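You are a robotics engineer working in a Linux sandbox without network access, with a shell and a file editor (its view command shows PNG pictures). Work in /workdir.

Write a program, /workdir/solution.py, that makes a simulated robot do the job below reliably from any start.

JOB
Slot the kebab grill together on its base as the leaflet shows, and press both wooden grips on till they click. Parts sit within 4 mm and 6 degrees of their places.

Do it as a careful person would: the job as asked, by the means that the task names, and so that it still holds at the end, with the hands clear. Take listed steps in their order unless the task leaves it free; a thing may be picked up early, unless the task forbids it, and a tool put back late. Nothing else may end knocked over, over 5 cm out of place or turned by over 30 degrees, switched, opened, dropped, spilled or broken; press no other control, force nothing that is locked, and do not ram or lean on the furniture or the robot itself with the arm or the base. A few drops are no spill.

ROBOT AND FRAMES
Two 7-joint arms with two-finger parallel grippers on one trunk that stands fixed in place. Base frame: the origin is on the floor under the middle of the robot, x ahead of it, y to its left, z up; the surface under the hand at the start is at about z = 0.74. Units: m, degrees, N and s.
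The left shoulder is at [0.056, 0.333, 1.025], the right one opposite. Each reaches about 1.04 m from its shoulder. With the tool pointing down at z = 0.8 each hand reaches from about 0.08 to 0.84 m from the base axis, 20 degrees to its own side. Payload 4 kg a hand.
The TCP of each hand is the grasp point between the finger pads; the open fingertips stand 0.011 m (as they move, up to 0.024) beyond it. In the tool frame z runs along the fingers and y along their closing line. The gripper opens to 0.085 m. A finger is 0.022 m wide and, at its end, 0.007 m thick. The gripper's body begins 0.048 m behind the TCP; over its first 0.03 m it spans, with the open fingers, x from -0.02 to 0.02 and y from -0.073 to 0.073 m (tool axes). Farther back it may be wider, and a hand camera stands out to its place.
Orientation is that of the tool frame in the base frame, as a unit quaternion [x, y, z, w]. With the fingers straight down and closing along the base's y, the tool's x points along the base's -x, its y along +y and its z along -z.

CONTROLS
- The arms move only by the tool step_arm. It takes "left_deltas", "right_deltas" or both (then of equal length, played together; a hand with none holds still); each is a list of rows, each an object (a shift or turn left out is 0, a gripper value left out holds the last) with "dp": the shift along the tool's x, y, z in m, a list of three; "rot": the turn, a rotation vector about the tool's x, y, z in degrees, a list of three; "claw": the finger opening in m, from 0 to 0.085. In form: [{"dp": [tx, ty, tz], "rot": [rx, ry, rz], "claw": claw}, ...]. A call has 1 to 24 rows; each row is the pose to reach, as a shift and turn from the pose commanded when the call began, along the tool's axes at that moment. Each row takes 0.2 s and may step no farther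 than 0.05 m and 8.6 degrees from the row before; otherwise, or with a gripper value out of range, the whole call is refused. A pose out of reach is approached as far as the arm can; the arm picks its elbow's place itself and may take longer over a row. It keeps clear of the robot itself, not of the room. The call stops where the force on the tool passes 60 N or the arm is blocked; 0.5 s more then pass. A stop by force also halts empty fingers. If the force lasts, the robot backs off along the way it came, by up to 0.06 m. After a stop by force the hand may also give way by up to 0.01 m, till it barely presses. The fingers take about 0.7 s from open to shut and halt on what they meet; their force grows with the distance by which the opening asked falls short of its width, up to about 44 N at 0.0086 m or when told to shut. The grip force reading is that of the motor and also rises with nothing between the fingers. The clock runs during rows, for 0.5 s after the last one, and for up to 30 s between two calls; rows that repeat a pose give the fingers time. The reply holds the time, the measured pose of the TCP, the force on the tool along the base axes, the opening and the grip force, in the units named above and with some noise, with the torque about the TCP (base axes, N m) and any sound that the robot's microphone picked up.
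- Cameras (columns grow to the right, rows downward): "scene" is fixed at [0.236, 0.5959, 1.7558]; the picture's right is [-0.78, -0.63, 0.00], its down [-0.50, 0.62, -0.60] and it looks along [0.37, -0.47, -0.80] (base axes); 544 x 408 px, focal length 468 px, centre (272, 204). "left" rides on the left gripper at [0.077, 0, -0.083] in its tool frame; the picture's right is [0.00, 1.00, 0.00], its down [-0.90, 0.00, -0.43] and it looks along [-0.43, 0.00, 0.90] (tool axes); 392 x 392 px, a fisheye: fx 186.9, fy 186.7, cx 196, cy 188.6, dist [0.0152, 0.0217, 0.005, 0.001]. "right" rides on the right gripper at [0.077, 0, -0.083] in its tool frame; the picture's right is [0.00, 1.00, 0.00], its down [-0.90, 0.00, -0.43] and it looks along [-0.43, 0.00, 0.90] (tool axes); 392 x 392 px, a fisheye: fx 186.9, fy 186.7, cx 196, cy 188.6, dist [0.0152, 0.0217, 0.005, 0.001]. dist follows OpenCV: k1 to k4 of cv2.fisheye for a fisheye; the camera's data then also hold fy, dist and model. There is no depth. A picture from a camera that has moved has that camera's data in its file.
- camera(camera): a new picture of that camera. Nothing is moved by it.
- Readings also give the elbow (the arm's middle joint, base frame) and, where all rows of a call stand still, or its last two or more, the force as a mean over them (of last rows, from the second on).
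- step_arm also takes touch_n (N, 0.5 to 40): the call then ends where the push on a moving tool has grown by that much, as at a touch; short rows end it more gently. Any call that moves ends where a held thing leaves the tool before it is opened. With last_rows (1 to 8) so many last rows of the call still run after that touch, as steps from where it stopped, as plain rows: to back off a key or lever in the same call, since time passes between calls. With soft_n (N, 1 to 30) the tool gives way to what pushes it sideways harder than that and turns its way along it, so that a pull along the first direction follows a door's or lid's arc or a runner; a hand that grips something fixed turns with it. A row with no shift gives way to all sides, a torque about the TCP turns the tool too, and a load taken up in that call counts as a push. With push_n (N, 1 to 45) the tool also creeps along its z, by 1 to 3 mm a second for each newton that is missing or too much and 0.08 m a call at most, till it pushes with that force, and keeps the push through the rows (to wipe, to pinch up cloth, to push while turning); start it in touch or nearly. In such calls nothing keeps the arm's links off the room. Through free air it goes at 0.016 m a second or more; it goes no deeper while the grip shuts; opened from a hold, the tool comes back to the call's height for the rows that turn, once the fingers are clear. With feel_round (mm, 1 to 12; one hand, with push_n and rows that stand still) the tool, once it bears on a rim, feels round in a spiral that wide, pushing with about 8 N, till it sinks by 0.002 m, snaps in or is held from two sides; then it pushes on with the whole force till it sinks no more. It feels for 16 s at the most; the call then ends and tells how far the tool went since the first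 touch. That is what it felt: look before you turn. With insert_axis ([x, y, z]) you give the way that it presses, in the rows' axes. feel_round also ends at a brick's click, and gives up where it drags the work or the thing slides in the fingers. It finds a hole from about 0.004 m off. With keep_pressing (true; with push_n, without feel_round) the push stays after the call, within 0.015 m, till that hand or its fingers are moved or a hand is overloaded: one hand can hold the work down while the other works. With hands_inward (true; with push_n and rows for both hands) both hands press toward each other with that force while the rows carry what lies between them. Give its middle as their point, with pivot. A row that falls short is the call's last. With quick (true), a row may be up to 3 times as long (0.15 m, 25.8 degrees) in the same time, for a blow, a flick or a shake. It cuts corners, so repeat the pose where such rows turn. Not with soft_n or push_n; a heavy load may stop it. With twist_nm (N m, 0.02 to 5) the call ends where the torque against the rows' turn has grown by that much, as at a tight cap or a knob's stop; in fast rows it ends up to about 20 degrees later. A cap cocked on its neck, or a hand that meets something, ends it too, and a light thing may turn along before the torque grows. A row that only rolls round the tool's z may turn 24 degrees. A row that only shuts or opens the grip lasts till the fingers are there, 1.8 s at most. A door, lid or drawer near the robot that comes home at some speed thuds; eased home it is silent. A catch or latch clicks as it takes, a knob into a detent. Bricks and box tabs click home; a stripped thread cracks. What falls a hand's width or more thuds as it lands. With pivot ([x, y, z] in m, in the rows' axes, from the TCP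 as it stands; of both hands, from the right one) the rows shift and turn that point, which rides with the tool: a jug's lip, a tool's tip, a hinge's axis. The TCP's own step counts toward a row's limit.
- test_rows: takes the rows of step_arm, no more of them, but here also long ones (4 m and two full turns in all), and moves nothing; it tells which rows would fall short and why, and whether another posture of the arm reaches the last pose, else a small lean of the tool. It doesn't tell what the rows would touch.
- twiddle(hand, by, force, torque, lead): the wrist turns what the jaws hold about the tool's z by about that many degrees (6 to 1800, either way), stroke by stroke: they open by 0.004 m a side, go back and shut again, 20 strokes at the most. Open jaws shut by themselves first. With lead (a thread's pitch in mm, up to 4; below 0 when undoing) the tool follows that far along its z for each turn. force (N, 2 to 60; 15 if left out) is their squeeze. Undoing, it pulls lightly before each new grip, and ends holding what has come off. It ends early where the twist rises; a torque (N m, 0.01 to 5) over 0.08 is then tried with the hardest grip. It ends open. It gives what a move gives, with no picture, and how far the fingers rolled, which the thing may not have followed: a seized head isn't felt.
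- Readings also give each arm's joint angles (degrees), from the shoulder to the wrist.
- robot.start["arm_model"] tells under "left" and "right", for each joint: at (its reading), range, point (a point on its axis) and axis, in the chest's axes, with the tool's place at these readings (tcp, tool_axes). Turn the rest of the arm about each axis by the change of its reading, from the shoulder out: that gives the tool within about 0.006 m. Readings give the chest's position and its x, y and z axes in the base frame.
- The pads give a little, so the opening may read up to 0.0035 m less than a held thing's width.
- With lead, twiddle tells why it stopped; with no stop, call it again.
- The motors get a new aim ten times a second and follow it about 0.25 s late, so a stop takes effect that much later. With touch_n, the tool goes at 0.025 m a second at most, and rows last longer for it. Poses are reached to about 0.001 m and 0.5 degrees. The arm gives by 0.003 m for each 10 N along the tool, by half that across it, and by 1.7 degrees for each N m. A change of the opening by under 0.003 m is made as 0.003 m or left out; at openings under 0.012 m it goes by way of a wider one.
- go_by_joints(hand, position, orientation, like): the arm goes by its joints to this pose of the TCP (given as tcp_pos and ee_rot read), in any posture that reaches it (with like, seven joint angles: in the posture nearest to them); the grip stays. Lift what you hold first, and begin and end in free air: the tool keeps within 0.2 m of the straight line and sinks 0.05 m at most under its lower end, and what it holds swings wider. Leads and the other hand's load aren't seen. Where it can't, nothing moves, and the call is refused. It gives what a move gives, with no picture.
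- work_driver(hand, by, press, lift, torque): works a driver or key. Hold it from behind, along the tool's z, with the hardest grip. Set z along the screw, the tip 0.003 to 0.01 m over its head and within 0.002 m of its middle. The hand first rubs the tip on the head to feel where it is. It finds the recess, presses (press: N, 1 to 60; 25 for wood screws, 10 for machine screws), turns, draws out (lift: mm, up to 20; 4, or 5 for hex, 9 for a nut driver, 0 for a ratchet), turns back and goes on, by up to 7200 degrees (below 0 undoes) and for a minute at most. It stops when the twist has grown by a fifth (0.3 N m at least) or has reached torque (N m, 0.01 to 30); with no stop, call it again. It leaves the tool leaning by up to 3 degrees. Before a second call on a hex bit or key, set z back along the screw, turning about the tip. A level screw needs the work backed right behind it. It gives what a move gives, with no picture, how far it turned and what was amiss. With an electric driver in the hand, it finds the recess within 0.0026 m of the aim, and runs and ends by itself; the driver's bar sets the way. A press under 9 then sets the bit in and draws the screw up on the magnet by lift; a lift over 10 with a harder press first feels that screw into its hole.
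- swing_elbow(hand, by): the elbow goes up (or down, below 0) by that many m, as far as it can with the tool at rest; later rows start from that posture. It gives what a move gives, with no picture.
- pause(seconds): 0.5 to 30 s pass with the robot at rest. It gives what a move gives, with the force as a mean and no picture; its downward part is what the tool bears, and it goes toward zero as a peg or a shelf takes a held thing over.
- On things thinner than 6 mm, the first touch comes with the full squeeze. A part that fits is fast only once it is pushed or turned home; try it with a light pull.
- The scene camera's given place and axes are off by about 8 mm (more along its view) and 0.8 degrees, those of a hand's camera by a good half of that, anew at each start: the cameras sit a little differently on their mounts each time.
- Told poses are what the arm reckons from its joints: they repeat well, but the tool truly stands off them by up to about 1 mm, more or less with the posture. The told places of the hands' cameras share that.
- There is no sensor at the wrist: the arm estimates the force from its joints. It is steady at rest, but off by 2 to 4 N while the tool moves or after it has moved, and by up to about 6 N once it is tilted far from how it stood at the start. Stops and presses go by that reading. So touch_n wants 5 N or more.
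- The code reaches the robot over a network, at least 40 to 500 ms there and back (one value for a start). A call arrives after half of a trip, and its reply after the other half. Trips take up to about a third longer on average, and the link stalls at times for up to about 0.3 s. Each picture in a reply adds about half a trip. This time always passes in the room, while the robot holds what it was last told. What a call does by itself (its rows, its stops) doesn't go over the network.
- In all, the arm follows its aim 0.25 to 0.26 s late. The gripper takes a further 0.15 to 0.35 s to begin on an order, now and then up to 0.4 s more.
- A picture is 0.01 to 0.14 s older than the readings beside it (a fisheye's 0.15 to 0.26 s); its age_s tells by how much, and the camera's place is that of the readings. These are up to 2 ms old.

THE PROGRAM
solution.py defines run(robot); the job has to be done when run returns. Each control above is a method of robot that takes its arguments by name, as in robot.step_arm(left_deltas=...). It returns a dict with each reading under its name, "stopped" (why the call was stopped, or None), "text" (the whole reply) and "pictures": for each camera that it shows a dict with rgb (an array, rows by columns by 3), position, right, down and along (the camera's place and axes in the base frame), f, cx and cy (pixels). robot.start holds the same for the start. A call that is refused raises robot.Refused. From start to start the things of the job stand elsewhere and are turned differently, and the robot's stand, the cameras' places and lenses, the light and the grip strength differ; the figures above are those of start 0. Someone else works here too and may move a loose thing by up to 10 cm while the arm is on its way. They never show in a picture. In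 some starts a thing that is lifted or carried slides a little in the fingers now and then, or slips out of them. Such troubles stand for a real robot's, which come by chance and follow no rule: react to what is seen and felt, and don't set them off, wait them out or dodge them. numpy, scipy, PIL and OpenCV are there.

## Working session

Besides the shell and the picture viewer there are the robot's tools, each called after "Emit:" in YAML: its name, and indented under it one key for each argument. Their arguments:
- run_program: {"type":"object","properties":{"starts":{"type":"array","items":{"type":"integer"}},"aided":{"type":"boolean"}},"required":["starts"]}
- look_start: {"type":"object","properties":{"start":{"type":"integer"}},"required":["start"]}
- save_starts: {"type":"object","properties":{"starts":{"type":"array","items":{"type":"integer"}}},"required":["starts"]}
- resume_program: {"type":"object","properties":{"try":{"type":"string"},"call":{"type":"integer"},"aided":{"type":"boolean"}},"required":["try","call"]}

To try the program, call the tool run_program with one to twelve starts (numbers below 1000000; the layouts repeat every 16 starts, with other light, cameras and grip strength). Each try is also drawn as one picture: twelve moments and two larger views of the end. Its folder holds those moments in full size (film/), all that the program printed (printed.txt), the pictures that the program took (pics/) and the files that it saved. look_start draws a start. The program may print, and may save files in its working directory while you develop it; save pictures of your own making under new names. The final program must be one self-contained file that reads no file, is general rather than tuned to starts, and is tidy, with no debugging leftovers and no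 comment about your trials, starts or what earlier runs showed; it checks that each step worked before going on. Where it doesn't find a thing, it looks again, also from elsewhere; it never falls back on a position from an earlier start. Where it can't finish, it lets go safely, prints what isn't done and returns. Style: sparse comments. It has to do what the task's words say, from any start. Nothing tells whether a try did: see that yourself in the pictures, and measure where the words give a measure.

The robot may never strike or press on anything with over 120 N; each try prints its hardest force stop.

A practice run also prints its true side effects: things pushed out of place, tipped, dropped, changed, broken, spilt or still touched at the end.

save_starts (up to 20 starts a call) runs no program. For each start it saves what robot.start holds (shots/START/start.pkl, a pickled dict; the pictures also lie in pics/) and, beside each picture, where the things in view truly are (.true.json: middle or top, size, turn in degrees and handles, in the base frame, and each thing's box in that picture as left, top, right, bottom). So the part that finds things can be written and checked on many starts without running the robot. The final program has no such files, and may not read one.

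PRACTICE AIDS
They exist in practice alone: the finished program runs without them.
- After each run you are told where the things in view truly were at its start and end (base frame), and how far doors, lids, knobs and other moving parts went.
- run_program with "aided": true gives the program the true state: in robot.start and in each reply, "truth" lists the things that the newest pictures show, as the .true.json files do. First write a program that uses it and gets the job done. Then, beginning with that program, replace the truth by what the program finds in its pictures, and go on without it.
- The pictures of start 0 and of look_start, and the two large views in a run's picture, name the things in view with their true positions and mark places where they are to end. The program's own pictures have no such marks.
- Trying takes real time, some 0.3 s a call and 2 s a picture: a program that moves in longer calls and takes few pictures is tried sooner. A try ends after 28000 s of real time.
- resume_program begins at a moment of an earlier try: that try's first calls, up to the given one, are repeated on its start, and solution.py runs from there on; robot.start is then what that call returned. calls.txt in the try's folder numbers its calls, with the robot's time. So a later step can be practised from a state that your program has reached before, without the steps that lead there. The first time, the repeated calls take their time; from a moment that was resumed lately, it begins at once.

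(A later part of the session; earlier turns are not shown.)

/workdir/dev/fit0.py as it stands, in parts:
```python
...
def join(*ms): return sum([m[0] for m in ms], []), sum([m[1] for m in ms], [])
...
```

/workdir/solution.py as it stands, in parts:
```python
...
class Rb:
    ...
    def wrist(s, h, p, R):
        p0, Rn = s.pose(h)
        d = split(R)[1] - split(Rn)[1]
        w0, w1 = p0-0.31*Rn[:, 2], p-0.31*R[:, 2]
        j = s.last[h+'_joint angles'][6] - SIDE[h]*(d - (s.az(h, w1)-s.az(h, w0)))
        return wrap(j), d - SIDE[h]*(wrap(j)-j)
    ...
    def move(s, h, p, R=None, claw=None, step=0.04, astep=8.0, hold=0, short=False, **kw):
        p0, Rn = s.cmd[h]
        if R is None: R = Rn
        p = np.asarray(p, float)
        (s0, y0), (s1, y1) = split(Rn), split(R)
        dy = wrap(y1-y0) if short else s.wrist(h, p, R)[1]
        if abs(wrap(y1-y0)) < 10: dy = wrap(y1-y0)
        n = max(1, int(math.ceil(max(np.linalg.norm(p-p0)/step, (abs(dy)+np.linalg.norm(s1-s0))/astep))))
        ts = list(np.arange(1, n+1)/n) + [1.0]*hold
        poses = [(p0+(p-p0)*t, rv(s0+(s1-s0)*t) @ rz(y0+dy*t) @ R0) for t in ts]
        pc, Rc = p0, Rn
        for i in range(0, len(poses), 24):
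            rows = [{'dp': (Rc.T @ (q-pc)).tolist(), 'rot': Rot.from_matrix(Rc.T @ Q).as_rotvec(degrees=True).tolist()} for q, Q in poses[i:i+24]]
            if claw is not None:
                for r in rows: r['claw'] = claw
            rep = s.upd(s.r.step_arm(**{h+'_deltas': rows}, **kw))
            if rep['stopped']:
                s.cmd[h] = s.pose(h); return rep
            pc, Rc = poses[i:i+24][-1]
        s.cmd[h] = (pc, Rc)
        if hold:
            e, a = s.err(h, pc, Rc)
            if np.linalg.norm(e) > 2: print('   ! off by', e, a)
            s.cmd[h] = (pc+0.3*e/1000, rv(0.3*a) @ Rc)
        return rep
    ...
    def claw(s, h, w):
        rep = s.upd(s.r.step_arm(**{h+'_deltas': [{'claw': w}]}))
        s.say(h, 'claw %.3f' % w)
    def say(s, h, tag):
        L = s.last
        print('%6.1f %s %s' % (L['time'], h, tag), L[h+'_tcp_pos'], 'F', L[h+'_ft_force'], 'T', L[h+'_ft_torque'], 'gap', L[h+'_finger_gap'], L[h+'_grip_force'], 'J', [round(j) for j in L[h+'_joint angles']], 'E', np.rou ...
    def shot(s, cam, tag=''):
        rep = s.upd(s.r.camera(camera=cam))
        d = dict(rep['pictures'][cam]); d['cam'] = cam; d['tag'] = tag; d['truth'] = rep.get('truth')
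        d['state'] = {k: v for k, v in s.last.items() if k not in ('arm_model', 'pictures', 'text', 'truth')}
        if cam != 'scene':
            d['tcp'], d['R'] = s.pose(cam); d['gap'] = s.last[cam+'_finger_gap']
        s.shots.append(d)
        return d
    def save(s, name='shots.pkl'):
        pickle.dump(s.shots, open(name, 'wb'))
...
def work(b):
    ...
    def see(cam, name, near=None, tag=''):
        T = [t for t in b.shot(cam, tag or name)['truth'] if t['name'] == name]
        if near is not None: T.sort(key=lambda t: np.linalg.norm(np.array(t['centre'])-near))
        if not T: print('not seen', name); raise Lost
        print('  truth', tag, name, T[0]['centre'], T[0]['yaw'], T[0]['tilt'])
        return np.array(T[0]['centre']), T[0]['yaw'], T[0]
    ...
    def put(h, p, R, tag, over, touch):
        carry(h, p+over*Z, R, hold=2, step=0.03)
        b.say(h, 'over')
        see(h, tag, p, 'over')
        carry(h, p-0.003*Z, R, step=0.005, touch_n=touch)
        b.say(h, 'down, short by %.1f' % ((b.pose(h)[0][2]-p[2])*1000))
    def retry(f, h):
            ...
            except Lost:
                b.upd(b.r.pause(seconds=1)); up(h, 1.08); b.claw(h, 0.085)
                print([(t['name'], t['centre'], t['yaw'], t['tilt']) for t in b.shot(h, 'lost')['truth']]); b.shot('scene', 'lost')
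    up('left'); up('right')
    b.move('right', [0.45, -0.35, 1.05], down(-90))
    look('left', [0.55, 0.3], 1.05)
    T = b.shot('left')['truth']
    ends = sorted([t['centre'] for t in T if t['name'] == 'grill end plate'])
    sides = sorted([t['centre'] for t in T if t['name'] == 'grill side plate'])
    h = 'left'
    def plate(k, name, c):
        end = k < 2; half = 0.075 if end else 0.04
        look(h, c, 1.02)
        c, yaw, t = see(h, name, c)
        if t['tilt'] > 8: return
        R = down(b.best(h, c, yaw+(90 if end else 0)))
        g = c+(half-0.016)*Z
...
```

```bash
cd /workdir; cat > dev/lay.py <<'E'
import json,glob,numpy as np,pickle
def things(s):
    T={}
    for f in glob.glob(f'/workdir/shots/{s}/pics/*.true.json'):
        for t in json.load(open(f))['things']:
            T[(t['name'],tuple(t['centre']))]=t
    return list(T.values())
if __name__=='__main__':
  for s in range(16):
    for k in (s,s+16):
        T=things(k); d=pickle.load(open(f'/workdir/shots/{k}/start.pkl','rb'))
        def g(n): return ' '.join('(%.2f %.2f %d)'%(t['centre'][0],t['centre'][1],t['yaw']) for t in sorted(T,key=lambda t:t['centre']) if t['name']==n)
        print('%2d'%k,'B',g('grill base'),'E',g('grill end plate')[-14:],'C',g('charcoal plate'),'W',g('wire grid'),'G',g('wooden grip'), 'L',g('leaflet'), 'ch',np.round(d['chest position'],3))
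E
python3 dev/lay.py
```

```text
 0 B (0.72 0.01 177) E  (0.75 0.34 0) C (0.57 -0.32 73) W (0.78 -0.26 90) G (0.49 0.00 159) (0.51 -0.11 96) L  ch [-0.    -0.     1.025]
16 B (0.72 0.01 177) E  (0.75 0.34 0) C (0.57 -0.32 73) W (0.78 -0.26 90) G (0.49 0.00 159) (0.51 -0.11 96) L  ch [0.    0.    1.025]
 1 B (0.56 0.04 -90) E  (0.60 0.39 0) C (0.40 -0.28 -105) W (0.61 -0.28 -100) G (0.33 -0.01 -4) (0.40 0.03 -98) L  ch [-0.     0.     1.025]
17 B (0.56 0.04 -90) E  (0.60 0.39 0) C (0.40 -0.28 -105) W (0.61 -0.28 -100) G (0.33 -0.01 -4) (0.40 0.03 -98) L  ch [-0.    -0.     1.025]
 2 B (0.66 -0.05 -96) E  (0.75 0.29 0) C (0.53 -0.35 -98) W (0.73 -0.42 -74) G (0.52 -0.15 -3) (0.82 -0.06 139) L  ch [-0.    -0.     1.025]
18 B (0.66 -0.05 -96) E  (0.75 0.29 0) C (0.53 -0.35 -98) W (0.74 -0.42 -74) G (0.52 -0.15 -3) (0.82 -0.06 139) L  ch [ 0.    -0.     1.025]
 3 B (0.72 -0.02 -90) E  (0.75 0.29 0) C (0.53 -0.31 -83) W (0.75 -0.42 116) G (0.48 0.25 -13) (0.56 -0.07 47) L  ch [ 0.    -0.     1.025]
19 B (0.72 -0.02 -90) E  (0.75 0.29 0) C (0.53 -0.31 -83) W (0.75 -0.42 116) G (0.48 0.25 -13) (0.56 -0.07 47) L  ch [-0.     0.     1.025]
 4 B (0.53 0.03 177) E  (0.60 0.29 0) C (0.44 -0.43 -87) W (0.66 -0.25 -101) G (0.34 0.20 62) (0.50 -0.25 35) L  ch [ 0.    -0.     1.025]
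20 B (0.53 0.03 177) E  (0.60 0.29 0) C (0.44 -0.43 -87) W (0.66 -0.25 -101) G (0.34 0.20 62) (0.50 -0.25 35) L  ch [0.    0.    1.025]
 5 B (0.58 0.07 85) E  (0.65 0.39 0) C (0.43 -0.26 -97) W (0.67 -0.37 5) G (0.38 0.20 -132) (0.43 0.11 -167) L  ch [0.    0.    1.025]
21 B (0.58 0.07 85) E  (0.65 0.39 0) C (0.43 -0.26 -97) W (0.67 -0.37 5) G (0.38 0.20 -132) (0.43 0.11 -167) L  ch [ 0.    -0.     1.025]
 6 B (0.68 0.12 -90) E  (0.75 0.44 0) C (0.56 -0.17 -79) W (0.80 -0.16 91) G (0.49 0.28 -138) (0.52 0.19 143) L  ch [-0.     0.     1.025]
22 B (0.68 0.12 -90) E  (0.75 0.44 0) C (0.56 -0.17 -79) W (0.80 -0.16 91) G (0.49 0.28 -138) (0.52 0.19 143) L  ch [-0.     0.     1.025]
 7 B (0.60 -0.12 77) E  (0.60 0.24 0) C (0.39 -0.42 -90) W (0.60 -0.47 -165) G (0.40 -0.10 -50) (0.40 -0.21 -70) L  ch [ 0.    -0.     1.025]
23 B (0.60 -0.12 77) E  (0.60 0.24 0) C (0.39 -0.42 -90) W (0.60 -0.47 -165) G (0.40 -0.10 -50) (0.40 -0.21 -70) L  ch [ 0.    -0.     1.025]
 8 B (0.57 0.12 172) E  (0.65 0.39 0) C (0.43 -0.24 -81) W (0.67 -0.27 -77) G (0.48 -0.06 -124) (0.63 -0.08 145) L  ch [ 0.    -0.     1.025]
24 B (0.57 0.12 172) E  (0.65 0.39 0) C (0.43 -0.24 -81) W (0.67 -0.27 -77) G (0.48 -0.06 -124) (0.63 -0.08 145) L  ch [-0.    -0.     1.025]
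 9 B (0.60 0.12 -103) E  (0.65 0.44 0) C (0.47 -0.23 71) W (0.68 -0.24 -78) G (0.40 0.15 -99) (0.42 -0.04 -179) L  ch [ 0.    -0.     1.025]
25 B (0.60 0.12 -103) E  (0.65 0.44 0) C (0.47 -0.23 71) W (0.68 -0.24 -78) G (0.40 0.15 -99) (0.42 -0.04 -179) L  ch [0.    0.    1.025]
10 B (0.53 0.02 89) E  (0.65 0.34 0) C (0.45 -0.33 -87) W (0.63 -0.34 90) G (0.38 0.07 -45) (0.70 0.11 -129) L  ch [ 0.    -0.     1.025]
26 B (0.53 0.02 89) E  (0.65 0.34 0) C (0.45 -0.33 -87) W (0.63 -0.34 90) G (0.38 0.07 -45) (0.70 0.11 -129) L  ch [ 0.    -0.     1.025]
11 B (0.65 0.02 93) E  (0.70 0.34 0) C (0.49 -0.30 -88) W (0.68 -0.31 -93) G (0.45 -0.04 -54) (0.47 0.10 -147) L  ch [-0.     0.     1.025]
27 B (0.65 0.02 93) E  (0.70 0.34 0) C (0.49 -0.30 -88) W (0.68 -0.31 -93) G (0.45 -0.04 -54) (0.47 0.10 -147) L  ch [ 0.    -0.     1.025]
12 B (0.60 -0.01 -163) E  (0.65 0.29 0) C (0.44 -0.35 86) W (0.64 -0.30 -78) G (0.37 -0.13 -142) (0.39 0.13 177) L (0.90 -0.29 -91) ch [ 0.    -0.     1.025]
28 B (0.60 -0.01 -163) E  (0.65 0.29 0) C (0.44 -0.35 86) W (0.64 -0.30 -78) G (0.37 -0.13 -142) (0.39 0.13 177) L  ch [-0.     0.     1.025]
13 B (0.72 0.04 -3) E  (0.75 0.34 0) C (0.53 -0.30 -82) W (0.76 -0.30 96) G (0.51 0.18 -180) (0.51 -0.10 35) L  ch [-0.     0.     1.025]
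29 B (0.72 0.04 -3) E  (0.75 0.34 0) C (0.53 -0.30 -82) W (0.76 -0.30 96) G (0.51 0.18 -180) (0.51 -0.10 35) L  ch [ 0.    -0.     1.025]
14 B (0.61 0.05 -85) E  (0.65 0.39 0) C (0.43 -0.28 -103) W (0.66 -0.25 -94) G (0.40 0.16 -62) (0.45 -0.03 -152) L  ch [ 0.    -0.     1.025]
30 B (0.61 0.05 -85) E  (0.65 0.39 0) C (0.43 -0.28 -103) W (0.66 -0.25 -94) G (0.40 0.16 -62) (0.45 -0.03 -152) L  ch [-0.     0.     1.025]
15 B (0.66 0.04 -8) E  (0.70 0.34 0) C (0.49 -0.31 -96) W (0.68 -0.21 -80) G (0.43 0.08 164) (0.46 -0.11 180) L  ch [0.    0.    1.025]
31 B (0.66 0.04 -8) E  (0.70 0.34 0) C (0.49 -0.31 -96) W (0.68 -0.21 -80) G (0.43 0.08 164) (0.46 -0.11 180) L  ch [-0.    -0.     1.025]
```

```bash
cd /workdir; cat > dev/reach.py <<'E'
import numpy as np
from lay import things
S={'l':np.array([0.06,0.333,1.025]),'r':np.array([0.06,-0.333,1.025])}
def d(h,p,t,th):
    a=np.radians(th); return np.linalg.norm(np.array(p)+0.3095*(np.sin(a)*np.array([t[0],t[1],0])+np.cos(a)*np.array([0,0,1]))-S[h])
def best(h,p,t,L): return min((d(h,p,t,th),th) for th in range(-L,L+1,5))
def need(B,yaw,L):
    a=np.radians(yaw); ex=np.array([np.cos(a),np.sin(a)]); ey=np.array([-ex[1],ex[0]]); o=[]
    o.append(max(best('l',[*(B+s*0.115*ex),0.92],ey,L)[0] for s in(1,-1)))
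    o.append(max(best('l',[*(B+s*0.065*ey),0.945],ex,L)[0] for s in(1,-1)))
    o.append(best('r',[*B,0.95],ex,L)[0])
    o.append(min(best('r',[*(B+s*0.04*ey),0.93],ey,0)[0] for s in(1,-1)))
    o.append(max(min(best(h,[*(B+s*0.115*ex),0.935],ey,L)[0] for h in 'lr') for s in(1,-1)))
    o.append(max(min(best(h,[*(B+s*0.115*ex),0.935],ey,L)[0] for h in 'r') for s in(1,-1)))
    return np.array(o)
for s in range(16):
    t=[t for t in things(s)+things(s+16) if t['name']=='grill base'][0]; B=np.array(t['centre'][:2]); y=t['yaw']
    out='%2d %s %4d '%(s,B,y)
    for L in (0,30):
        out+=str(np.round(need(B,y,L)[:6]*1000).astype(int))
        c=[]
        for dy in (-25,0,25):
          for r in np.arange(0,0.25,0.01):
            ok=[a for a in range(90,271,10) if need(B+r*np.array([np.cos(np.radians(a)),np.sin(np.radians(a))]),y+dy,L)[:5].max()<0.72]
            if ok: c.append('%d:%d'%(dy,r*100)); break
        out+=' '.join(c)+'  '
    print(out)
E
cd dev; python3 reach.py
```

```text
 0 [0.721 0.007]  177 [868 799 779 755 872 873]-25:17 0:16 25:14  [820 660 644 755 808 808]-25:17 0:11 25:6  
 1 [0.555 0.038]  -90 [674 673 662 625 599 728]-25:0 0:0 25:0  [557 607 574 625 462 619]-25:0 0:0 25:0  
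 2 [ 0.663 -0.05 ]  -96 [799 806 706 668 706 764]-25:10 0:10 25:12  [670 747 631 668 555 644]-25:10 0:3 25:4  
 3 [ 0.719 -0.021]  -90 [834 838 766 726 735 815]-25:14 0:13 25:16  [708 774 704 726 586 684]-25:13 0:6 25:8  
 4 [0.525 0.031]  177 [688 633 635 604 692 716]-25:0 0:0 25:0  [629 508 522 604 632 632]-25:0 0:0 25:0  
 5 [0.58  0.068]   85 [668 684 697 663 625 771]-25:0 0:0 25:0  [536 638 596 663 498 673]-25:0 0:0 25:0  
 6 [0.68 0.12]  -90 [731 753 803 767 735 869]-25:9 0:9 25:10  [592 713 715 767 596 755]-25:7 0:5 25:6  
 7 [ 0.597 -0.117]   77 [787 793 625 587 687 687]-25:9 0:8 25:11  [659 733 542 587 542 577]-25:9 0:2 25:3  
 8 [0.567 0.119]  172 [693 615 719 684 698 790]-25:0 0:0 25:0  [667 469 622 684 671 686]-25:0 0:0 25:0  
 9 [0.601 0.118] -103 [644 686 742 714 648 829]-25:3 0:3 25:3  [495 671 619 714 500 750]-25:1 0:0 25:0  
10 [0.529 0.021]   89 [665 660 633 597 569 700]-25:0 0:0 25:0  [551 590 543 597 433 595]-25:0 0:0 25:0  
11 [0.651 0.017]   93 [764 762 726 686 678 779]-25:6 0:5 25:8  [644 693 659 686 528 652]-25:5 0:0 25:1  
12 [ 0.597 -0.008] -163 [745 724 670 655 749 772]-25:6 0:4 25:2  [643 635 517 655 647 745]-25:1 0:0 25:0  
13 [0.716 0.04 ]   -3 [852 779 790 765 855 882]-25:15 0:15 25:12  [809 637 659 765 812 812]-25:14 0:10 25:7  
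14 [0.611 0.047]  -85 [719 714 709 670 658 765]-25:1 0:0 25:4  [603 643 638 670 511 642]-25:0 0:0 25:0  
15 [0.657 0.042]   -8 [801 724 743 713 805 826]-25:10 0:9 25:7  [766 579 626 713 741 741]-25:8 0:5 25:1  
```

```bash
cd /workdir; cat > dev/lib2.py <<'E'
import numpy as np, pickle, math
from scipy.spatial.transform import Rotation as Rot
import cv2
np.set_printoptions(suppress=True, linewidth=200, precision=4)
Z = np.array([0, 0, 1.0])
R0 = np.diag([-1.0, 1.0, -1.0])
def rz(a): return Rot.from_euler('z', a, degrees=True).as_matrix()
def rv(v): return Rot.from_rotvec(v, degrees=True).as_matrix()
def rotvec(R): return Rot.from_matrix(R).as_rotvec(degrees=True)
def wrap(a, m=360.0): return (a + m/2) % m - m/2
def down(yaw=0.0, pitch=0.0): return rz(yaw) @ R0 @ rv([0, pitch, 0])
def at(p, z): return np.array([p[0], p[1], z])
norm = np.linalg.norm
def split(R):
    z = R[:, 2]; ax = np.cross([0, 0, -1.0], z); s = norm(ax)
    sw = ax/s*math.degrees(math.atan2(s, -z[2])) if s > 1e-9 else np.zeros(3)
    T = rv(-sw) @ R @ R0
    return sw, math.degrees(math.atan2(T[1, 0], T[0, 0]))
SIDE = {'left': 1, 'right': -1}
CAM_P = np.array([0.077, 0, -0.083])
CAM_R = Rot.from_matrix(np.array([[0, 1, 0], [-0.9026, 0, -0.4305], [-0.4305, 0, 0.9026]]).T).as_matrix()
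def look_pose(target, dist, az, el, roll=0):
    a, e = math.radians(az), math.radians(el)
    along = np.array([math.cos(a)*math.cos(e), math.sin(a)*math.cos(e), -math.sin(e)])
    right = np.array([-math.sin(a), math.cos(a), 0])
    R = np.stack([right, np.cross(along, right), along], 1) @ rz(roll) @ CAM_R.T
    return np.asarray(target) - dist*along - R @ CAM_P, R
class Log:
    last = {}; shots = []
    @staticmethod
    def upd(rep):
        Log.last = {**Log.last, **rep}
        extra = [l for l in rep['text'].split('\n') if not l.startswith(('time', 'left', 'right', 'chest'))]
        if extra and 'time' in rep: print('   *', rep['time'], extra)
        return rep
class Arm:
    def __init__(s, robot, h):
        s.r = robot; s.h = h; s.side = SIDE[h]; s.S = np.array([0.06, 0.333*s.side, 1.025])
        s.p, s.R = s.pose()
    def get(s, k): return Log.last[s.h+'_'+k]
    def pose(s): return np.array(s.get('tcp_pos')), Rot.from_quat(s.get('ee_rot')).as_matrix()
    @property
    def gap(s): return s.get('finger_gap')
    def span(s, p, R=R0): return norm(p-0.3095*R[:, 2]-s.S)
    def az(s, p): return math.degrees(math.atan2(p[1]-s.S[1], p[0]-s.S[0]))
    def wrist(s, p, R):
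        p0, Rn = s.pose()
        d = split(R)[1] - split(Rn)[1]
        j = s.get('joint angles')[6] - s.side*(d - (s.az(p-0.31*R[:, 2])-s.az(p0-0.31*Rn[:, 2])))
        return wrap(j), d - s.side*(wrap(j)-j)
    def best(s, p, yaw, n=2):
        return min((yaw+360/n*k for k in range(n)), key=lambda y: abs(s.wrist(np.array(p), down(y))[0]))
    def go(s, p, R=None, claw=None, step=0.04, astep=8.0, hold=0, **kw):
        if R is None: R = s.R
        p = np.asarray(p, float); p0 = s.p
        (s0, y0), (s1, y1) = split(s.R), split(R)
        dy = wrap(y1-y0)
        if abs(dy) > 10: dy += 360*round((s.wrist(p, R)[1]-dy)/360)
        n = max(1, int(math.ceil(max(norm(p-p0)/step, (abs(dy)+norm(s1-s0))/astep))))
        poses = [(p0+(p-p0)*t, rv(s0+(s1-s0)*t) @ rz(y0+dy*t) @ R0) for t in list(np.arange(1, n+1)/n) + [1.0]*hold]
        for i in range(0, len(poses), 24):
            rows = [{'dp': (s.R.T @ (q-s.p)).tolist(), 'rot': rotvec(s.R.T @ Q).tolist()} for q, Q in poses[i:i+24]]
            if claw is not None:
                for r in rows: r['claw'] = claw
            rep = Log.upd(s.r.step_arm(**{s.h+'_deltas': rows}, **kw))
            s.p, s.R = poses[i:i+24][-1]
            q, Q = s.pose(); e, a = q-s.p, rotvec(Q @ s.R.T)
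            if rep['stopped'] or 'short' in rep['text'] or norm(e) > 0.012 or norm(a) > 4 or 'push_n' in kw:
                if not rep['stopped'] and 'push_n' not in kw: s.say('! SHORT %s %s' % (e*1000, a))
                s.p, s.R = q, Q; return False
        if hold:
            if norm(e) > 0.002: print('   ! off by', e*1000, a)
            s.p, s.R = s.p+0.3*e, rv(0.3*a) @ s.R
        return True
    def up(s, z): return s.go(at(s.p, z))
    def claw(s, w):
        Log.upd(s.r.step_arm(**{s.h+'_deltas': [{'claw': w}]})); s.say('claw %.3f' % w)
    def say(s, tag):
        g = s.get
        print('%6.1f %s %s' % (Log.last['time'], s.h[0], tag), g('tcp_pos'), 'F', g('ft_force'), 'gap', s.gap, g('grip_force'), 'J', [round(j) for j in g('joint angles')])
    def shot(s, tag='', cam=None):
        cam = cam or s.h
        rep = Log.upd(s.r.camera(camera=cam))
        d = dict(rep['pictures'][cam]); d['cam'] = cam; d['tag'] = tag; d['truth'] = rep.get('truth')
        d['state'] = {k: v for k, v in Log.last.items() if k not in ('arm_model', 'pictures', 'text', 'truth')}
        if cam != 'scene':
            d['tcp'], d['R'] = s.pose(); d['gap'] = s.gap
        Log.shots.append(d)
        return d
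def run(robot):
    Log.last = dict(robot.start)
    try: work(robot, Arm(robot, 'left'), Arm(robot, 'right'))
    finally: pickle.dump(Log.shots, open('shots.pkl', 'wb'))
E
cat > dev/a3.py <<'E'
class Lost(Exception): pass
def work(robot, L, Rt):
    def see(A, name, near=None, tag='', cam=None):
        T = [t for t in A.shot(tag or name, cam)['truth'] if t['name'] == name]
        if near is not None: T.sort(key=lambda t: norm(np.array(t['centre'])-near))
        if not T: print('not seen', name); raise Lost
        print('  truth', tag, name, T[0]['centre'], T[0]['yaw'], T[0]['tilt'])
        return np.array(T[0]['centre']), T[0]['yaw'], T[0]
    def look(A, p, z=1.0, yaw=None):
        q = at(p, z)
        while A.span(q) > 0.7: q[:2] += 0.01*(A.S-q)[:2]
        A.go(q, down(A.best(q, 90 if yaw is None else yaw)), claw=0.085, hold=2)
    def carry(A, p, R=None, **kw):
        A.go(p, R, **kw)
        if A.gap < 0.0012: A.say('LOST'); raise Lost
    def put(A, p, R, tag, over, touch):
        carry(A, p+over*Z, R, hold=2, step=0.03)
        A.say('over'); see(A, tag, p, 'over')
        carry(A, p-0.003*Z, R, step=0.005, touch_n=touch)
        A.say('down, short by %.1f' % ((A.pose()[0][2]-p[2])*1000))
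    def retry(f, A):
        for k in range(2):
            try: return f()
            except Lost:
                Log.upd(robot.pause(seconds=1)); A.up(1.0); A.claw(0.085)
                print([(t['name'], t['centre'], t['yaw'], t['tilt']) for t in A.shot('lost')['truth']]); A.shot('lost', 'scene')
    L.up(1.05); Rt.up(1.05)
    Rt.go([0.4, -0.4, 1.05], down(-90))
    A = L
    look(A, [0.5, 0.1], 1.03)
    B, by, _ = see(A, 'grill base')
    g = min((at(B, 0.781)+rz(by) @ [0, s*0.0887, 0] for s in (1, -1)), key=A.span)
    R = down(A.best(g, by))
    A.go(at(g, 0.85), R, claw=0.025, hold=1); A.go(g, R, hold=1); A.claw(0)
    A.go(g+[0, -0.065, 0], R, step=0.01, hold=2); A.say('dragged'); see(A, 'grill base')
    A.claw(0.025); A.up(1.0)
    look(A, [0.55, 0.3], 1.05)
    T = A.shot()['truth']
    ends = sorted([t['centre'] for t in T if t['name'] == 'grill end plate'])
    sides = sorted([t['centre'] for t in T if t['name'] == 'grill side plate'])
    def plate(k, name, c):
        end = k < 2; half = 0.075 if end else 0.04
        look(A, c, 1.0)
        c, yaw, t = see(A, name, c)
        if t['tilt'] > 8: return
        R = down(A.best(c, yaw+(90 if end else 0)))
        g = c+(half-0.016)*Z
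        A.go(g+0.06*Z, R, claw=0.03, hold=2); A.go(g, R, hold=2); A.claw(0.0)
        carry(A, g+0.04*Z, R, step=0.01)
        carry(A, at(g, 0.99), R, step=0.03)
        B, by, _ = see(A, 'grill base')
        tgt = sorted((at(B, 0.74)+rz(by) @ ([0.115*sg, 0, 0.012+0.15-0.016] if end else [0, 0.065*sg, 0.012+0.12-0.016]) for sg in (1, -1)), key=A.span)[1-k % 2]
        R = down(A.best(tgt, by+(90 if end else 0)))
        carry(A, at(tgt, 0.99), R, step=0.03)
        put(A, tgt, R, name, 0.04 if end else 0.09, 25)
        A.claw(0.025); A.up(1.0)
        see(A, name, tgt, 'placed')
    for k, (name, c) in enumerate([('grill end plate', e) for e in ends]+[('grill side plate', e) for e in sides]):
        retry(lambda: plate(k, name, c), A)
    L.go([0.35, 0.45, 1.05], down(90))
    A = Rt
    def flat(name):
        look(A, [0.55, -0.3], 1.05)
        c, yaw, _ = see(A, name)
        look(A, c, 0.9, yaw)
        c, yaw, _ = see(A, name)
        grid = name == 'wire grid'
        off = np.array([0, 0, 0.022 if grid else 0.036]); zz = 0.132-0.0037 if grid else 0.052
        g = at(c, 0.74)+off
        R = down(A.best(g, yaw+90*grid))
        A.go(g+0.06*Z, R, claw=0.072 if grid else 0.04, hold=2); A.go(g, R, hold=2); A.say('at'); A.claw(0.048 if grid else 0.0)
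        carry(A, g+0.04*Z, R, step=0.01)
        carry(A, at(g, 0.98), R, step=0.03)
        B, by, _ = see(A, 'grill base')
        tgt = at(B, 0.74+zz)+off
        R = down(A.best(tgt, by+90*grid))
        carry(A, at(tgt, 0.98), R, step=0.03)
        put(A, tgt, R, name, 0.96-tgt[2], 10)
        A.claw(0.072 if grid else 0.014); A.up(1.0)
        see(A, name, tgt, 'placed')
    for name in ('charcoal plate', 'wire grid'): retry(lambda: flat(name), A)
    print('MARK grips')
E
cat dev/lib2.py dev/a3.py > solution.py
```

```text
(no output)
```

Emit:
run_program:
  starts: [10]
  aided: true

```text
start 10: the program ran to its end; ended at 174 s after 111 calls; force stops 0; side effects: none; picture: runs/009_start10/film.png
truly, at the start (base frame, m): grill base middle [0.529, 0.021, 0.758], turned 89.0 degrees; grill end plate middle [0.582, 0.34, 0.827], turned 0.0 degrees; grill end plate middle [0.646, 0.34, 0.827], turned 0.0 degrees; grill side plate middle [0.454, 0.34, 0.792], turned -90.0 degrees; grill side plate middle [0.518, 0.34, 0.792], turned -90.0 degrees; charcoal plate middle [0.447, -0.333, 0.761], turned -87.0 degrees; wire grid middle [0.626, -0.338, 0.759], turned 90.0 degrees; wooden grip middle [0.379, 0.073, 0.751], turned -45.0 degrees; wooden grip middle [0.705, 0.111, 0.751], turned -129.0 degrees
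truly, at the end (base frame, m): grill base middle [0.534, -0.084, 0.758], turned 95.0 degrees; grill end plate middle [0.539, -0.102, 0.766], turned 5.0 degrees; grill end plate middle [0.524, 0.028, 0.827], turned -85.0 degrees; grill side plate middle [0.599, -0.082, 0.824], turned -85.0 degrees; grill side plate middle [0.468, -0.097, 0.839], turned -87.0 degrees; charcoal plate middle [0.533, -0.086, 0.81], turned 95.0 degrees; wire grid middle [0.544, -0.095, 0.892], turned 96.0 degrees; wooden grip middle [0.379, 0.073, 0.751], turned -45.0 degrees; wooden grip middle [0.705, 0.111, 0.751], turned -129.0 degrees; leaflet middle [0.871, -0.163, 0.873], turned -93.0 degrees
19 (left hand): the force on the tool changed by as much as was asked; the commanded pose now lies on the row's line, as far along as the tool got"]
 111.8 l down, short by 23.1 [0.4698, -0.0935, 0.8791] F [0.1, 2.4, -0.9] gap 0.0028 27.8 J [32, 49, -29, 69, 23, 67, 24]
 113.8 l claw 0.025 [0.4699, -0.0935, 0.8793] F [0.4, 0.5, 0.5] gap 0.0248 0.1 J [32, 49, -29, 69, 23, 67, 24]
  truth placed grill side plate [0.47, -0.094, 0.855] -85.0 8
  truth  charcoal plate [0.447, -0.342, 0.761] -88.0 0
  truth  charcoal plate [0.447, -0.342, 0.761] -88.0 0
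 129.9 r at [0.4472, -0.3425, 0.7754] F [-1.3, 1.0, 0.9] gap 0.0397 0.1 J [16, 38, 25, 118, -30, 31, -57]
 131.2 r claw 0.000 [0.4471, -0.3424, 0.7755] F [-0.9, 1.2, 1.3] gap 0.0028 27.8 J [16, 38, 25, 118, -30, 31, -57]
  truth  grill base [0.534, -0.084, 0.758] 95.0 0
 141.1 r over [0.5346, -0.0838, 0.9601] F [0.4, 1.2, -4.4] gap 0.0028 27.8 J [24, 35, -7, 74, 4, 71, 64]
  truth over charcoal plate [0.535, -0.086, 0.938] 95.0 20
   * 148.0 ["stopped in row 4 (right hand): the force on the tool changed by as much as was asked; the commanded pose now lies on the row's line, as far along as the tool got"]
 148.0 r down, short by 6.2 [0.533, -0.0828, 0.8342] F [0.4, 3.5, -2.3] gap 0.0028 27.9 J [24, 42, -6, 86, 5, 52, 63]
 149.2 r claw 0.014 [0.534, -0.0841, 0.8342] F [-0.7, 1.8, 0.6] gap 0.0139 0.0 J [24, 43, -6, 85, 5, 52, 64]
  truth placed charcoal plate [0.533, -0.086, 0.81] 95.0 13
   ! off by [ 4.3 -1.3 -0.6] [0.     0.6483 0.1621]
  truth  wire grid [0.626, -0.338, 0.759] 90.0 0
   ! off by [ 2.  -0.1 -1.8] [0.     0.6483 0.3242]
  truth  wire grid [0.626, -0.338, 0.759] 90.0 0
 160.0 r at [0.6266, -0.3387, 0.7612] F [-1.1, 1.7, 1.2] gap 0.0725 0.0 J [9, 53, 18, 80, -18, 50, 14]
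 161.8 r claw 0.048 [0.6267, -0.3382, 0.7615] F [1.6, 1.6, 0.7] gap 0.0561 31.2 J [8, 53, 17, 80, -18, 50, 14]
  truth  grill base [0.534, -0.084, 0.758] 95.0 0
 169.0 r over [0.5341, -0.0849, 0.9601] F [0.9, 0.7, -0.7] gap 0.0561 31.4 J [38, 35, 18, 75, -11, 72, -14]
  truth over wire grid [0.532, -0.084, 0.958] 95.0 6
   * 171.2 ['stopped in row 9 (right hand): the held thing left the tool; the commanded pose is now the measured one']
 171.2 r down, short by 29.8 [0.5343, -0.0845, 0.9201] F [0.3, 0.6, 0.3] gap 0.0456 0.1 J [38, 37, 19, 79, -13, 66, -12]
 172.4 r claw 0.072 [0.5344, -0.0842, 0.9204] F [-0.2, 0.5, 1.4] gap 0.0725 0.0 J [38, 37, 19, 79, -13, 66, -12]
  truth placed wire grid [0.544, -0.095, 0.892] 96.0 13
MARK grips
```

```bash
cd /workdir; head -45 runs/009_start10/printed.txt | cut -c1-190
```

```text
  truth  grill base [0.529, 0.021, 0.758] 89.0 0
  12.8 l claw 0.000 [0.4466, 0.0223, 0.7821] F [8.8, -0.3, -0.3] gap 0.0031 28.5 J [21, 47, -29, 96, 31, 44, 26]
   ! off by [ 0.3865  6.652  -4.6   ] [0.8929 0.2352 1.4049]
  15.2 l dragged [0.4407, -0.0358, 0.7764] F [0.1, 9.4, -0.2] gap 0.0047 29.9 J [28, 51, -28, 87, 29, 50, 23]
  truth  grill base [0.534, -0.084, 0.758] 95.0 0
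  16.9 l claw 0.025 [0.4407, -0.0359, 0.7766] F [0.6, 1.4, -0.3] gap 0.0248 0.1 J [28, 51, -28, 87, 29, 50, 23]
  truth  grill end plate [0.582, 0.34, 0.827] 0.0 0
  27.3 l claw 0.000 [0.583, 0.3384, 0.8863] F [0.1, 0.2, 0.2] gap 0.0028 27.9 J [-18, 41, -30, 84, 22, 61, 74]
  truth  grill base [0.534, -0.084, 0.758] 95.0 0
  34.4 l ! SHORT [ 3.2771 48.9624  0.1   ] [-0.4536 -0.1347 -8.5547] [0.5473, -0.1496, 0.9901] F [-0.9, -0.2, -4.4] gap 0.0028 27.2 J [44, 67, -10, 2, 9, 110, -41]
  36.0 l ! SHORT [ 1.0771 33.6624 42.1   ] [-0.4481 -0.2491 -5.6875] [0.5451, -0.1649, 0.9681] F [0.7, 1.2, -3.1] gap 0.0028 27.9 J [45, 70, -9, 1, 9, 109, -45]
  36.0 l over [0.5451, -0.1649, 0.9681] F [0.7, 1.2, -3.1] gap 0.0028 27.9 J [45, 70, -9, 1, 9, 109, -45]
  truth over grill end plate [0.544, -0.165, 0.909] 89.0 0
   * 40.5 ["stopped in row 19 (left hand): the force on the tool changed by as much as was asked; the commanded pose now lies on the row's line, as far along as the tool got"]
  40.5 l down, short by 20.4 [0.5421, -0.192, 0.9064] F [-0.1, 0.4, -4.1] gap 0.0028 27.3 J [48, 74, -7, 2, 8, 104, -51]
  42.0 l claw 0.025 [0.5417, -0.1925, 0.908] F [1.2, 0.0, 0.3] gap 0.0248 0.0 J [48, 74, -7, 2, 8, 103, -51]
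  43.0 l ! SHORT [ -1.    0.6 -82.3] [-0.4621  0.0994 -0.0038] [0.5411, -0.1914, 0.9177] F [0.7, -0.3, 0.6] gap 0.0248 0.0 J [48, 74, -7, 1, 8, 105, -51]
  truth placed grill end plate [0.534, -0.192, 0.842] 94.0 11
   ! off by [-1.8  0.3  2. ] [-0.     -0.3242  0.    ]
  truth  grill end plate [0.646, 0.34, 0.827] 0.0 0
  51.6 l claw 0.000 [0.6451, 0.3402, 0.8869] F [0.3, 0.5, -0.2] gap 0.0028 27.5 J [3, 45, 9, 69, -7, 66, -84]
  truth  grill base [0.534, -0.084, 0.758] 95.0 0
  58.8 l over [0.5242, 0.0306, 0.9257] F [-0.4, -0.8, -4.0] gap 0.0028 27.8 J [26, 39, -12, 73, 8, 68, -43]
  truth over grill end plate [0.524, 0.031, 0.866] -85.0 0
  61.3 l down, short by 0.8 [0.5243, 0.0301, 0.8868] F [-0.9, 1.0, 5.2] gap 0.0028 27.9 J [27, 42, -11, 77, 8, 62, -44]
  63.3 l claw 0.025 [0.5244, 0.0301, 0.887] F [0.0, 0.8, 2.0] gap 0.0248 0.0 J [27, 42, -11, 77, 8, 62, -44]
  truth placed grill end plate [0.523, 0.033, 0.827] -85.0 2
  truth  grill side plate [0.454, 0.34, 0.792] -90.0 0
  72.8 l claw 0.000 [0.4539, 0.3399, 0.8161] F [1.1, 0.8, 0.6] gap 0.0028 27.8 J [-18, 34, -24, 114, 23, 36, 70]
  truth  grill base [0.534, -0.084, 0.758] 95.0 0
  81.4 l over [0.5988, -0.0785, 0.9449] F [0.5, 0.2, -4.6] gap 0.0028 27.9 J [32, 61, -24, 27, 21, 94, 42]
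  truth over grill side plate [0.599, -0.079, 0.922] -85.0 1
  85.9 l down, short by -1.8 [0.5982, -0.0785, 0.8542] F [1.0, -1.4, 0.4] gap 0.0028 27.4 J [30, 64, -26, 40, 24, 80, 39]
  87.9 l claw 0.025 [0.5982, -0.0786, 0.8538] F [1.4, -0.3, 0.8] gap 0.0248 0.0 J [30, 64, -26, 39, 24, 81, 39]
  truth placed grill side plate [0.599, -0.082, 0.824] -85.0 4
  truth  grill side plate [0.518, 0.34, 0.792] -90.0 0
  99.3 l claw 0.000 [0.5186, 0.3404, 0.8163] F [0.3, 0.5, 0.4] gap 0.0028 28.1 J [-18, 40, -25, 101, 23, 44, 71]
  truth  grill base [0.534, -0.084, 0.758] 95.0 0
 107.3 l over [0.4687, -0.0896, 0.945] F [0.8, -0.9, -4.8] gap 0.0028 28.1 J [33, 45, -29, 62, 21, 77, 26]
  truth over grill side plate [0.469, -0.09, 0.921] -85.0 1
   * 111.8 ["stopped in row 19 (left hand): the force on the tool changed by as much as was asked; the commanded pose now lies on the row's line, as far along as the tool got"]
 111.8 l down, short by 23.1 [0.4698, -0.0935, 0.8791] F [0.1, 2.4, -0.9] gap 0.0028 27.8 J [32, 49, -29, 69, 23, 67, 24]
 113.8 l claw 0.025 [0.4699, -0.0935, 0.8793] F [0.4, 0.5, 0.5] gap 0.0248 0.1 J [32, 49, -29, 69, 23, 67, 24]
  truth placed grill side plate [0.47, -0.094, 0.855] -85.0 8
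  truth  charcoal plate [0.447, -0.342, 0.761] -88.0 0
```

View /workdir/runs/009_start10/film.png

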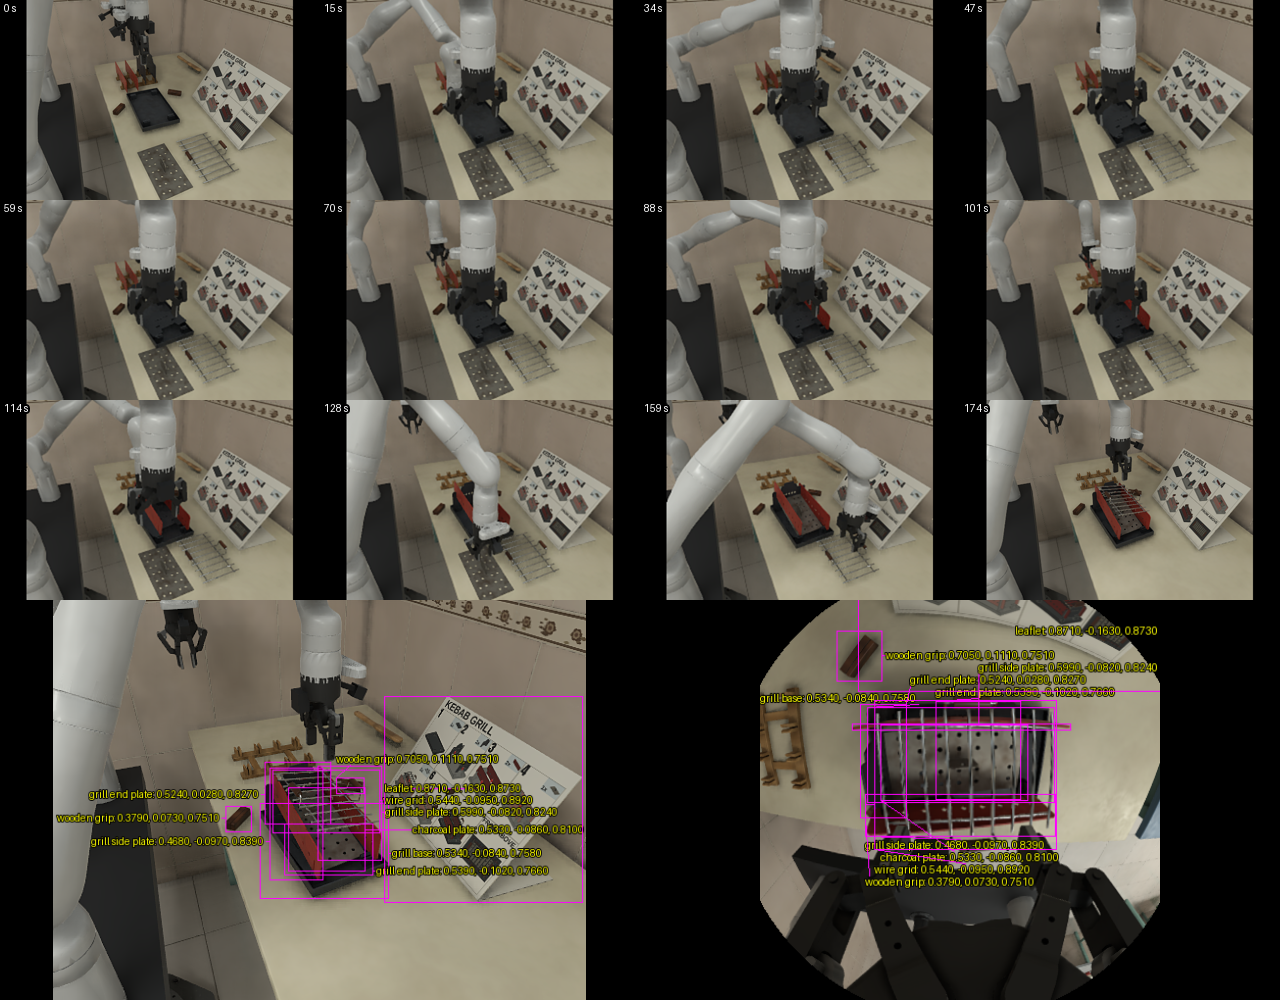

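```bash
cd /workdir; python3 - <<'E'
s=open('dev/a3.py').read()
a=s.index("    look(A, [0.5, 0.1], 1.03)"); b=s.index("    look(A, [0.55, 0.3], 1.05)")
s=s[:a]+s[b:]
s=s.replace("        carry(A, at(tgt, 0.99), R, step=0.03)\n","        carry(A, at((tgt+B)/2, 0.99 if not end else 0.95), R, step=0.03)\n")
s=s.replace("    print('MARK grips')\n",'''    F = np.array([0.62, -0.3, 0.74])
    def grip(sg):
        look(A, [0.45, -0.05], 1.05)
        c = [t['centre'] for t in A.shot()['truth'] if t['name'] == 'wooden grip' and t['centre'][2] < 0.8]
        if not c: return
        look(A, c[0], 0.95)
        c, yaw, t = see(A, 'wooden grip', np.array(c[0]))
        ty = A.best(c, yaw+90); R = down(ty); g = at(c, 0.74+0.026)
        A.go(at(g, 0.95), R, claw=0.045); A.go(g, R, hold=2); A.claw(0)
        carry(A, at(g, 0.97), R, step=0.03)
        R = down(ty-yaw)
        carry(A, at(F, 0.97), R, step=0.03); carry(A, at(F, g[2]+0.001), R, step=0.03, hold=1); A.claw(0.085); A.up(0.85)
        A.go(at(F, 0.85), down(180), hold=2)
        c, yaw, t = see(A, 'wooden grip', F)
        u = rz(yaw) @ [1, 0, 0]; R = down(yaw+180); g = c+0.006*Z+0.003*u
        A.go(g+0.04*Z, R, hold=1); A.shot('ends'); A.go(g, R, hold=2); A.claw(0.06)
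        Q = rv(68*np.cross(u, Z)); g2 = at(c, 0.74+0.0162+0.001)+Q @ (g-c)
        carry(A, g+0.04*Z, R); carry(A, g2+0.04*Z, Q @ R, astep=7); carry(A, g2, Q @ R, step=0.01, hold=1); A.say('stood'); A.shot('stood', 'scene')
        A.claw(0.085); see(A, 'wooden grip', c); A.go(g2+0.04*Z); A.go(at(c, 0.85), down(180), hold=2)
        c, yaw, t = see(A, 'wooden grip', c)
        R = down(A.best(c, yaw+90)); g = at(c, 0.74+0.027)
        A.go(at(g, 0.82), R, claw=0.05); A.go(g, R, hold=2); A.claw(0)
        carry(A, at(g, 0.96), R, step=0.03)
        B, by, _ = see(A, 'grill base')
        tgt = at(B, 0.74)+rz(by) @ [0.115*sg, 0, 0.162+0.027]
        R = down(A.best(tgt, by+90))
        carry(A, tgt+0.02*Z, R, step=0.03, hold=2)
        E, _, _ = see(A, 'grill end plate', tgt, 'tongue')
        carry(A, tgt+0.006*Z, R, hold=2); see(A, 'wooden grip', tgt, 'over'); A.say('MARK over')
        for k in range(1, 13):
            ok = A.go(tgt+(0.004-0.002*k)*Z, R, step=0.001); A.say('press %d' % k)
            if not ok or A.get('ft_force')[2] > 40: break
        see(A, 'wooden grip', tgt, 'pressed')
        A.claw(0.05); A.up(0.95); A.claw(0)
        see(A, 'wooden grip', tgt, 'free')
        A.go(at(tgt, 0.925), R, touch_n=8); A.say('touch')
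        A.go(A.p, hold=15, push_n=45); A.say('push')
        A.up(0.96); see(A, 'wooden grip', tgt, 'done')
    for sg in (1, -1): retry(lambda: grip(sg), A)
    A.go([0.45, -0.2, 1.05]); A.shot('end', 'scene')
''')
open('dev/a4.py','w').write(s)
E
cat dev/lib2.py dev/a4.py > solution.py
```

```text
(no output)
```

Emit:
run_program:
  starts: [1]
  aided: true

```text
start 1: the program ran to its end; ended at 351 s after 213 calls; force stops 0; side effects: none; picture: runs/010_start1/film.png
truly, at the start (base frame, m): grill base middle [0.555, 0.038, 0.758], turned -90.0 degrees; grill end plate middle [0.532, 0.39, 0.827], turned 0.0 degrees; grill end plate middle [0.596, 0.39, 0.827], turned 0.0 degrees; grill side plate middle [0.404, 0.39, 0.792], turned -90.0 degrees; grill side plate middle [0.468, 0.39, 0.792], turned -90.0 degrees; charcoal plate middle [0.397, -0.285, 0.761], turned -105.0 degrees; wire grid middle [0.606, -0.283, 0.759], turned -100.0 degrees; wooden grip middle [0.403, 0.025, 0.751], turned -98.0 degrees; wooden grip middle [0.329, -0.006, 0.751], turned -4.0 degrees
truly, at the end (base frame, m): grill base middle [0.546, 0.011, 0.758], turned -87.0 degrees; grill end plate middle [0.531, -0.044, 0.775], turned 91.0 degrees; grill end plate middle [0.54, 0.123, 0.827], turned 93.0 degrees; grill side plate middle [0.536, 0.062, 0.773], turned -6.0 degrees; grill side plate middle [0.483, 0.004, 0.826], turned -87.0 degrees; charcoal plate middle [0.547, 0.004, 0.808], turned -87.0 degrees; wire grid middle [0.601, -0.003, 0.821], turned -93.0 degrees; wooden grip middle [0.551, 0.234, 0.751], turned -82.0 degrees; wooden grip middle [0.329, -0.006, 0.751], turned -4.0 degrees
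13, 53, 19, 81, -20, 49, 12]
 301.1 r stood [0.6157, -0.2999, 0.7613] F [1.5, 1.6, 0.2] gap 0.0759 26.8 J [-2, 72, -9, 133, -4, -93, 7]
 302.7 r claw 0.085 [0.6157, -0.2999, 0.7617] F [1.5, 1.6, 0.5] gap 0.0851 0.1 J [-2, 72, -9, 133, -4, -93, 7]
  truth  wooden grip [0.614, -0.3, 0.751] 178.0 90
  truth  wooden grip [0.614, -0.3, 0.751] 178.0 90
 315.0 r claw 0.000 [0.614, -0.3, 0.7671] F [1.3, 2.8, -0.1] gap 0.0263 26.9 J [20, 54, 31, 84, -32, 52, -71]
  truth  grill base [0.556, 0.038, 0.758] -90.0 0
  truth tongue grill end plate [0.556, 0.151, 0.827] 90.0 2
  truth over wooden grip [0.557, 0.153, 0.919] 53.0 90
 323.4 r MARK over [0.5571, 0.153, 0.9354] F [2.3, 2.7, -0.9] gap 0.0263 26.7 J [46, 65, 16, 17, -15, 99, -41]
 325.5 r press 1 [0.5567, 0.1528, 0.9318] F [1.9, 1.8, 0.5] gap 0.0263 26.5 J [46, 65, 16, 18, -15, 98, -41]
 326.8 r press 2 [0.5569, 0.1531, 0.929] F [1.9, 2.0, 0.6] gap 0.0263 26.8 J [46, 65, 16, 19, -15, 97, -41]
 328.1 r press 3 [0.557, 0.1531, 0.929] F [2.1, 1.7, 2.5] gap 0.0263 26.8 J [47, 65, 16, 19, -15, 97, -41]
 329.4 r press 4 [0.557, 0.1531, 0.929] F [2.0, 1.6, 5.3] gap 0.0263 27.3 J [47, 65, 16, 20, -14, 97, -41]
 330.7 r press 5 [0.557, 0.1532, 0.929] F [2.1, 1.6, 7.5] gap 0.0263 26.8 J [47, 64, 16, 20, -15, 96, -41]
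 332.0 r press 6 [0.557, 0.1532, 0.929] F [1.9, 1.4, 9.8] gap 0.0263 27.1 J [47, 64, 16, 20, -15, 96, -41]
 333.4 r press 7 [0.557, 0.1533, 0.929] F [1.8, 1.2, 12.2] gap 0.0263 25.9 J [47, 64, 16, 20, -15, 96, -41]
 334.7 r ! SHORT [ 1.   0.4 12. ] [ 0.2292 -0.2292  0.2292] [0.557, 0.1534, 0.929] F [1.2, 1.1, 14.3] gap 0.0263 27.0 J [47, 64, 16, 20, -14, 96, -41]
 334.7 r press 8 [0.557, 0.1534, 0.929] F [1.2, 1.1, 14.3] gap 0.0263 27.0 J [47, 64, 16, 20, -14, 96, -41]
  truth pressed wooden grip [0.557, 0.154, 0.913] -93.0 90
 336.9 r claw 0.050 [0.5567, 0.1533, 0.929] F [1.3, 1.6, 0.5] gap 0.0503 0.0 J [47, 64, 16, 21, -14, 96, -41]
 339.9 r claw 0.000 [0.5566, 0.1532, 0.9383] F [1.2, 0.9, -0.7] gap 0.0 21.6 J [46, 66, 16, 15, -15, 100, -42]
  truth free wooden grip [0.551, 0.234, 0.751] -82.0 90
 341.9 r touch [0.5544, 0.155, 0.9203] F [1.0, 3.0, 6.3] gap 0.0 21.6 J [47, 64, 16, 23, -14, 94, -41]
 345.9 r push [0.5541, 0.1567, 0.9204] F [-7.6, -3.0, 44.7] gap 0.0 21.4 J [48, 62, 16, 27, -14, 90, -41]
 346.8 r ! SHORT [  0.5  -1.8 -39.6] [-1.0297  1.6052  0.0015] [0.5546, 0.1549, 0.9204] F [2.0, 5.2, 0.0] gap 0.0 21.8 J [47, 65, 16, 21, -14, 95, -41]
  truth done wooden grip [0.551, 0.234, 0.751] -82.0 90
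```

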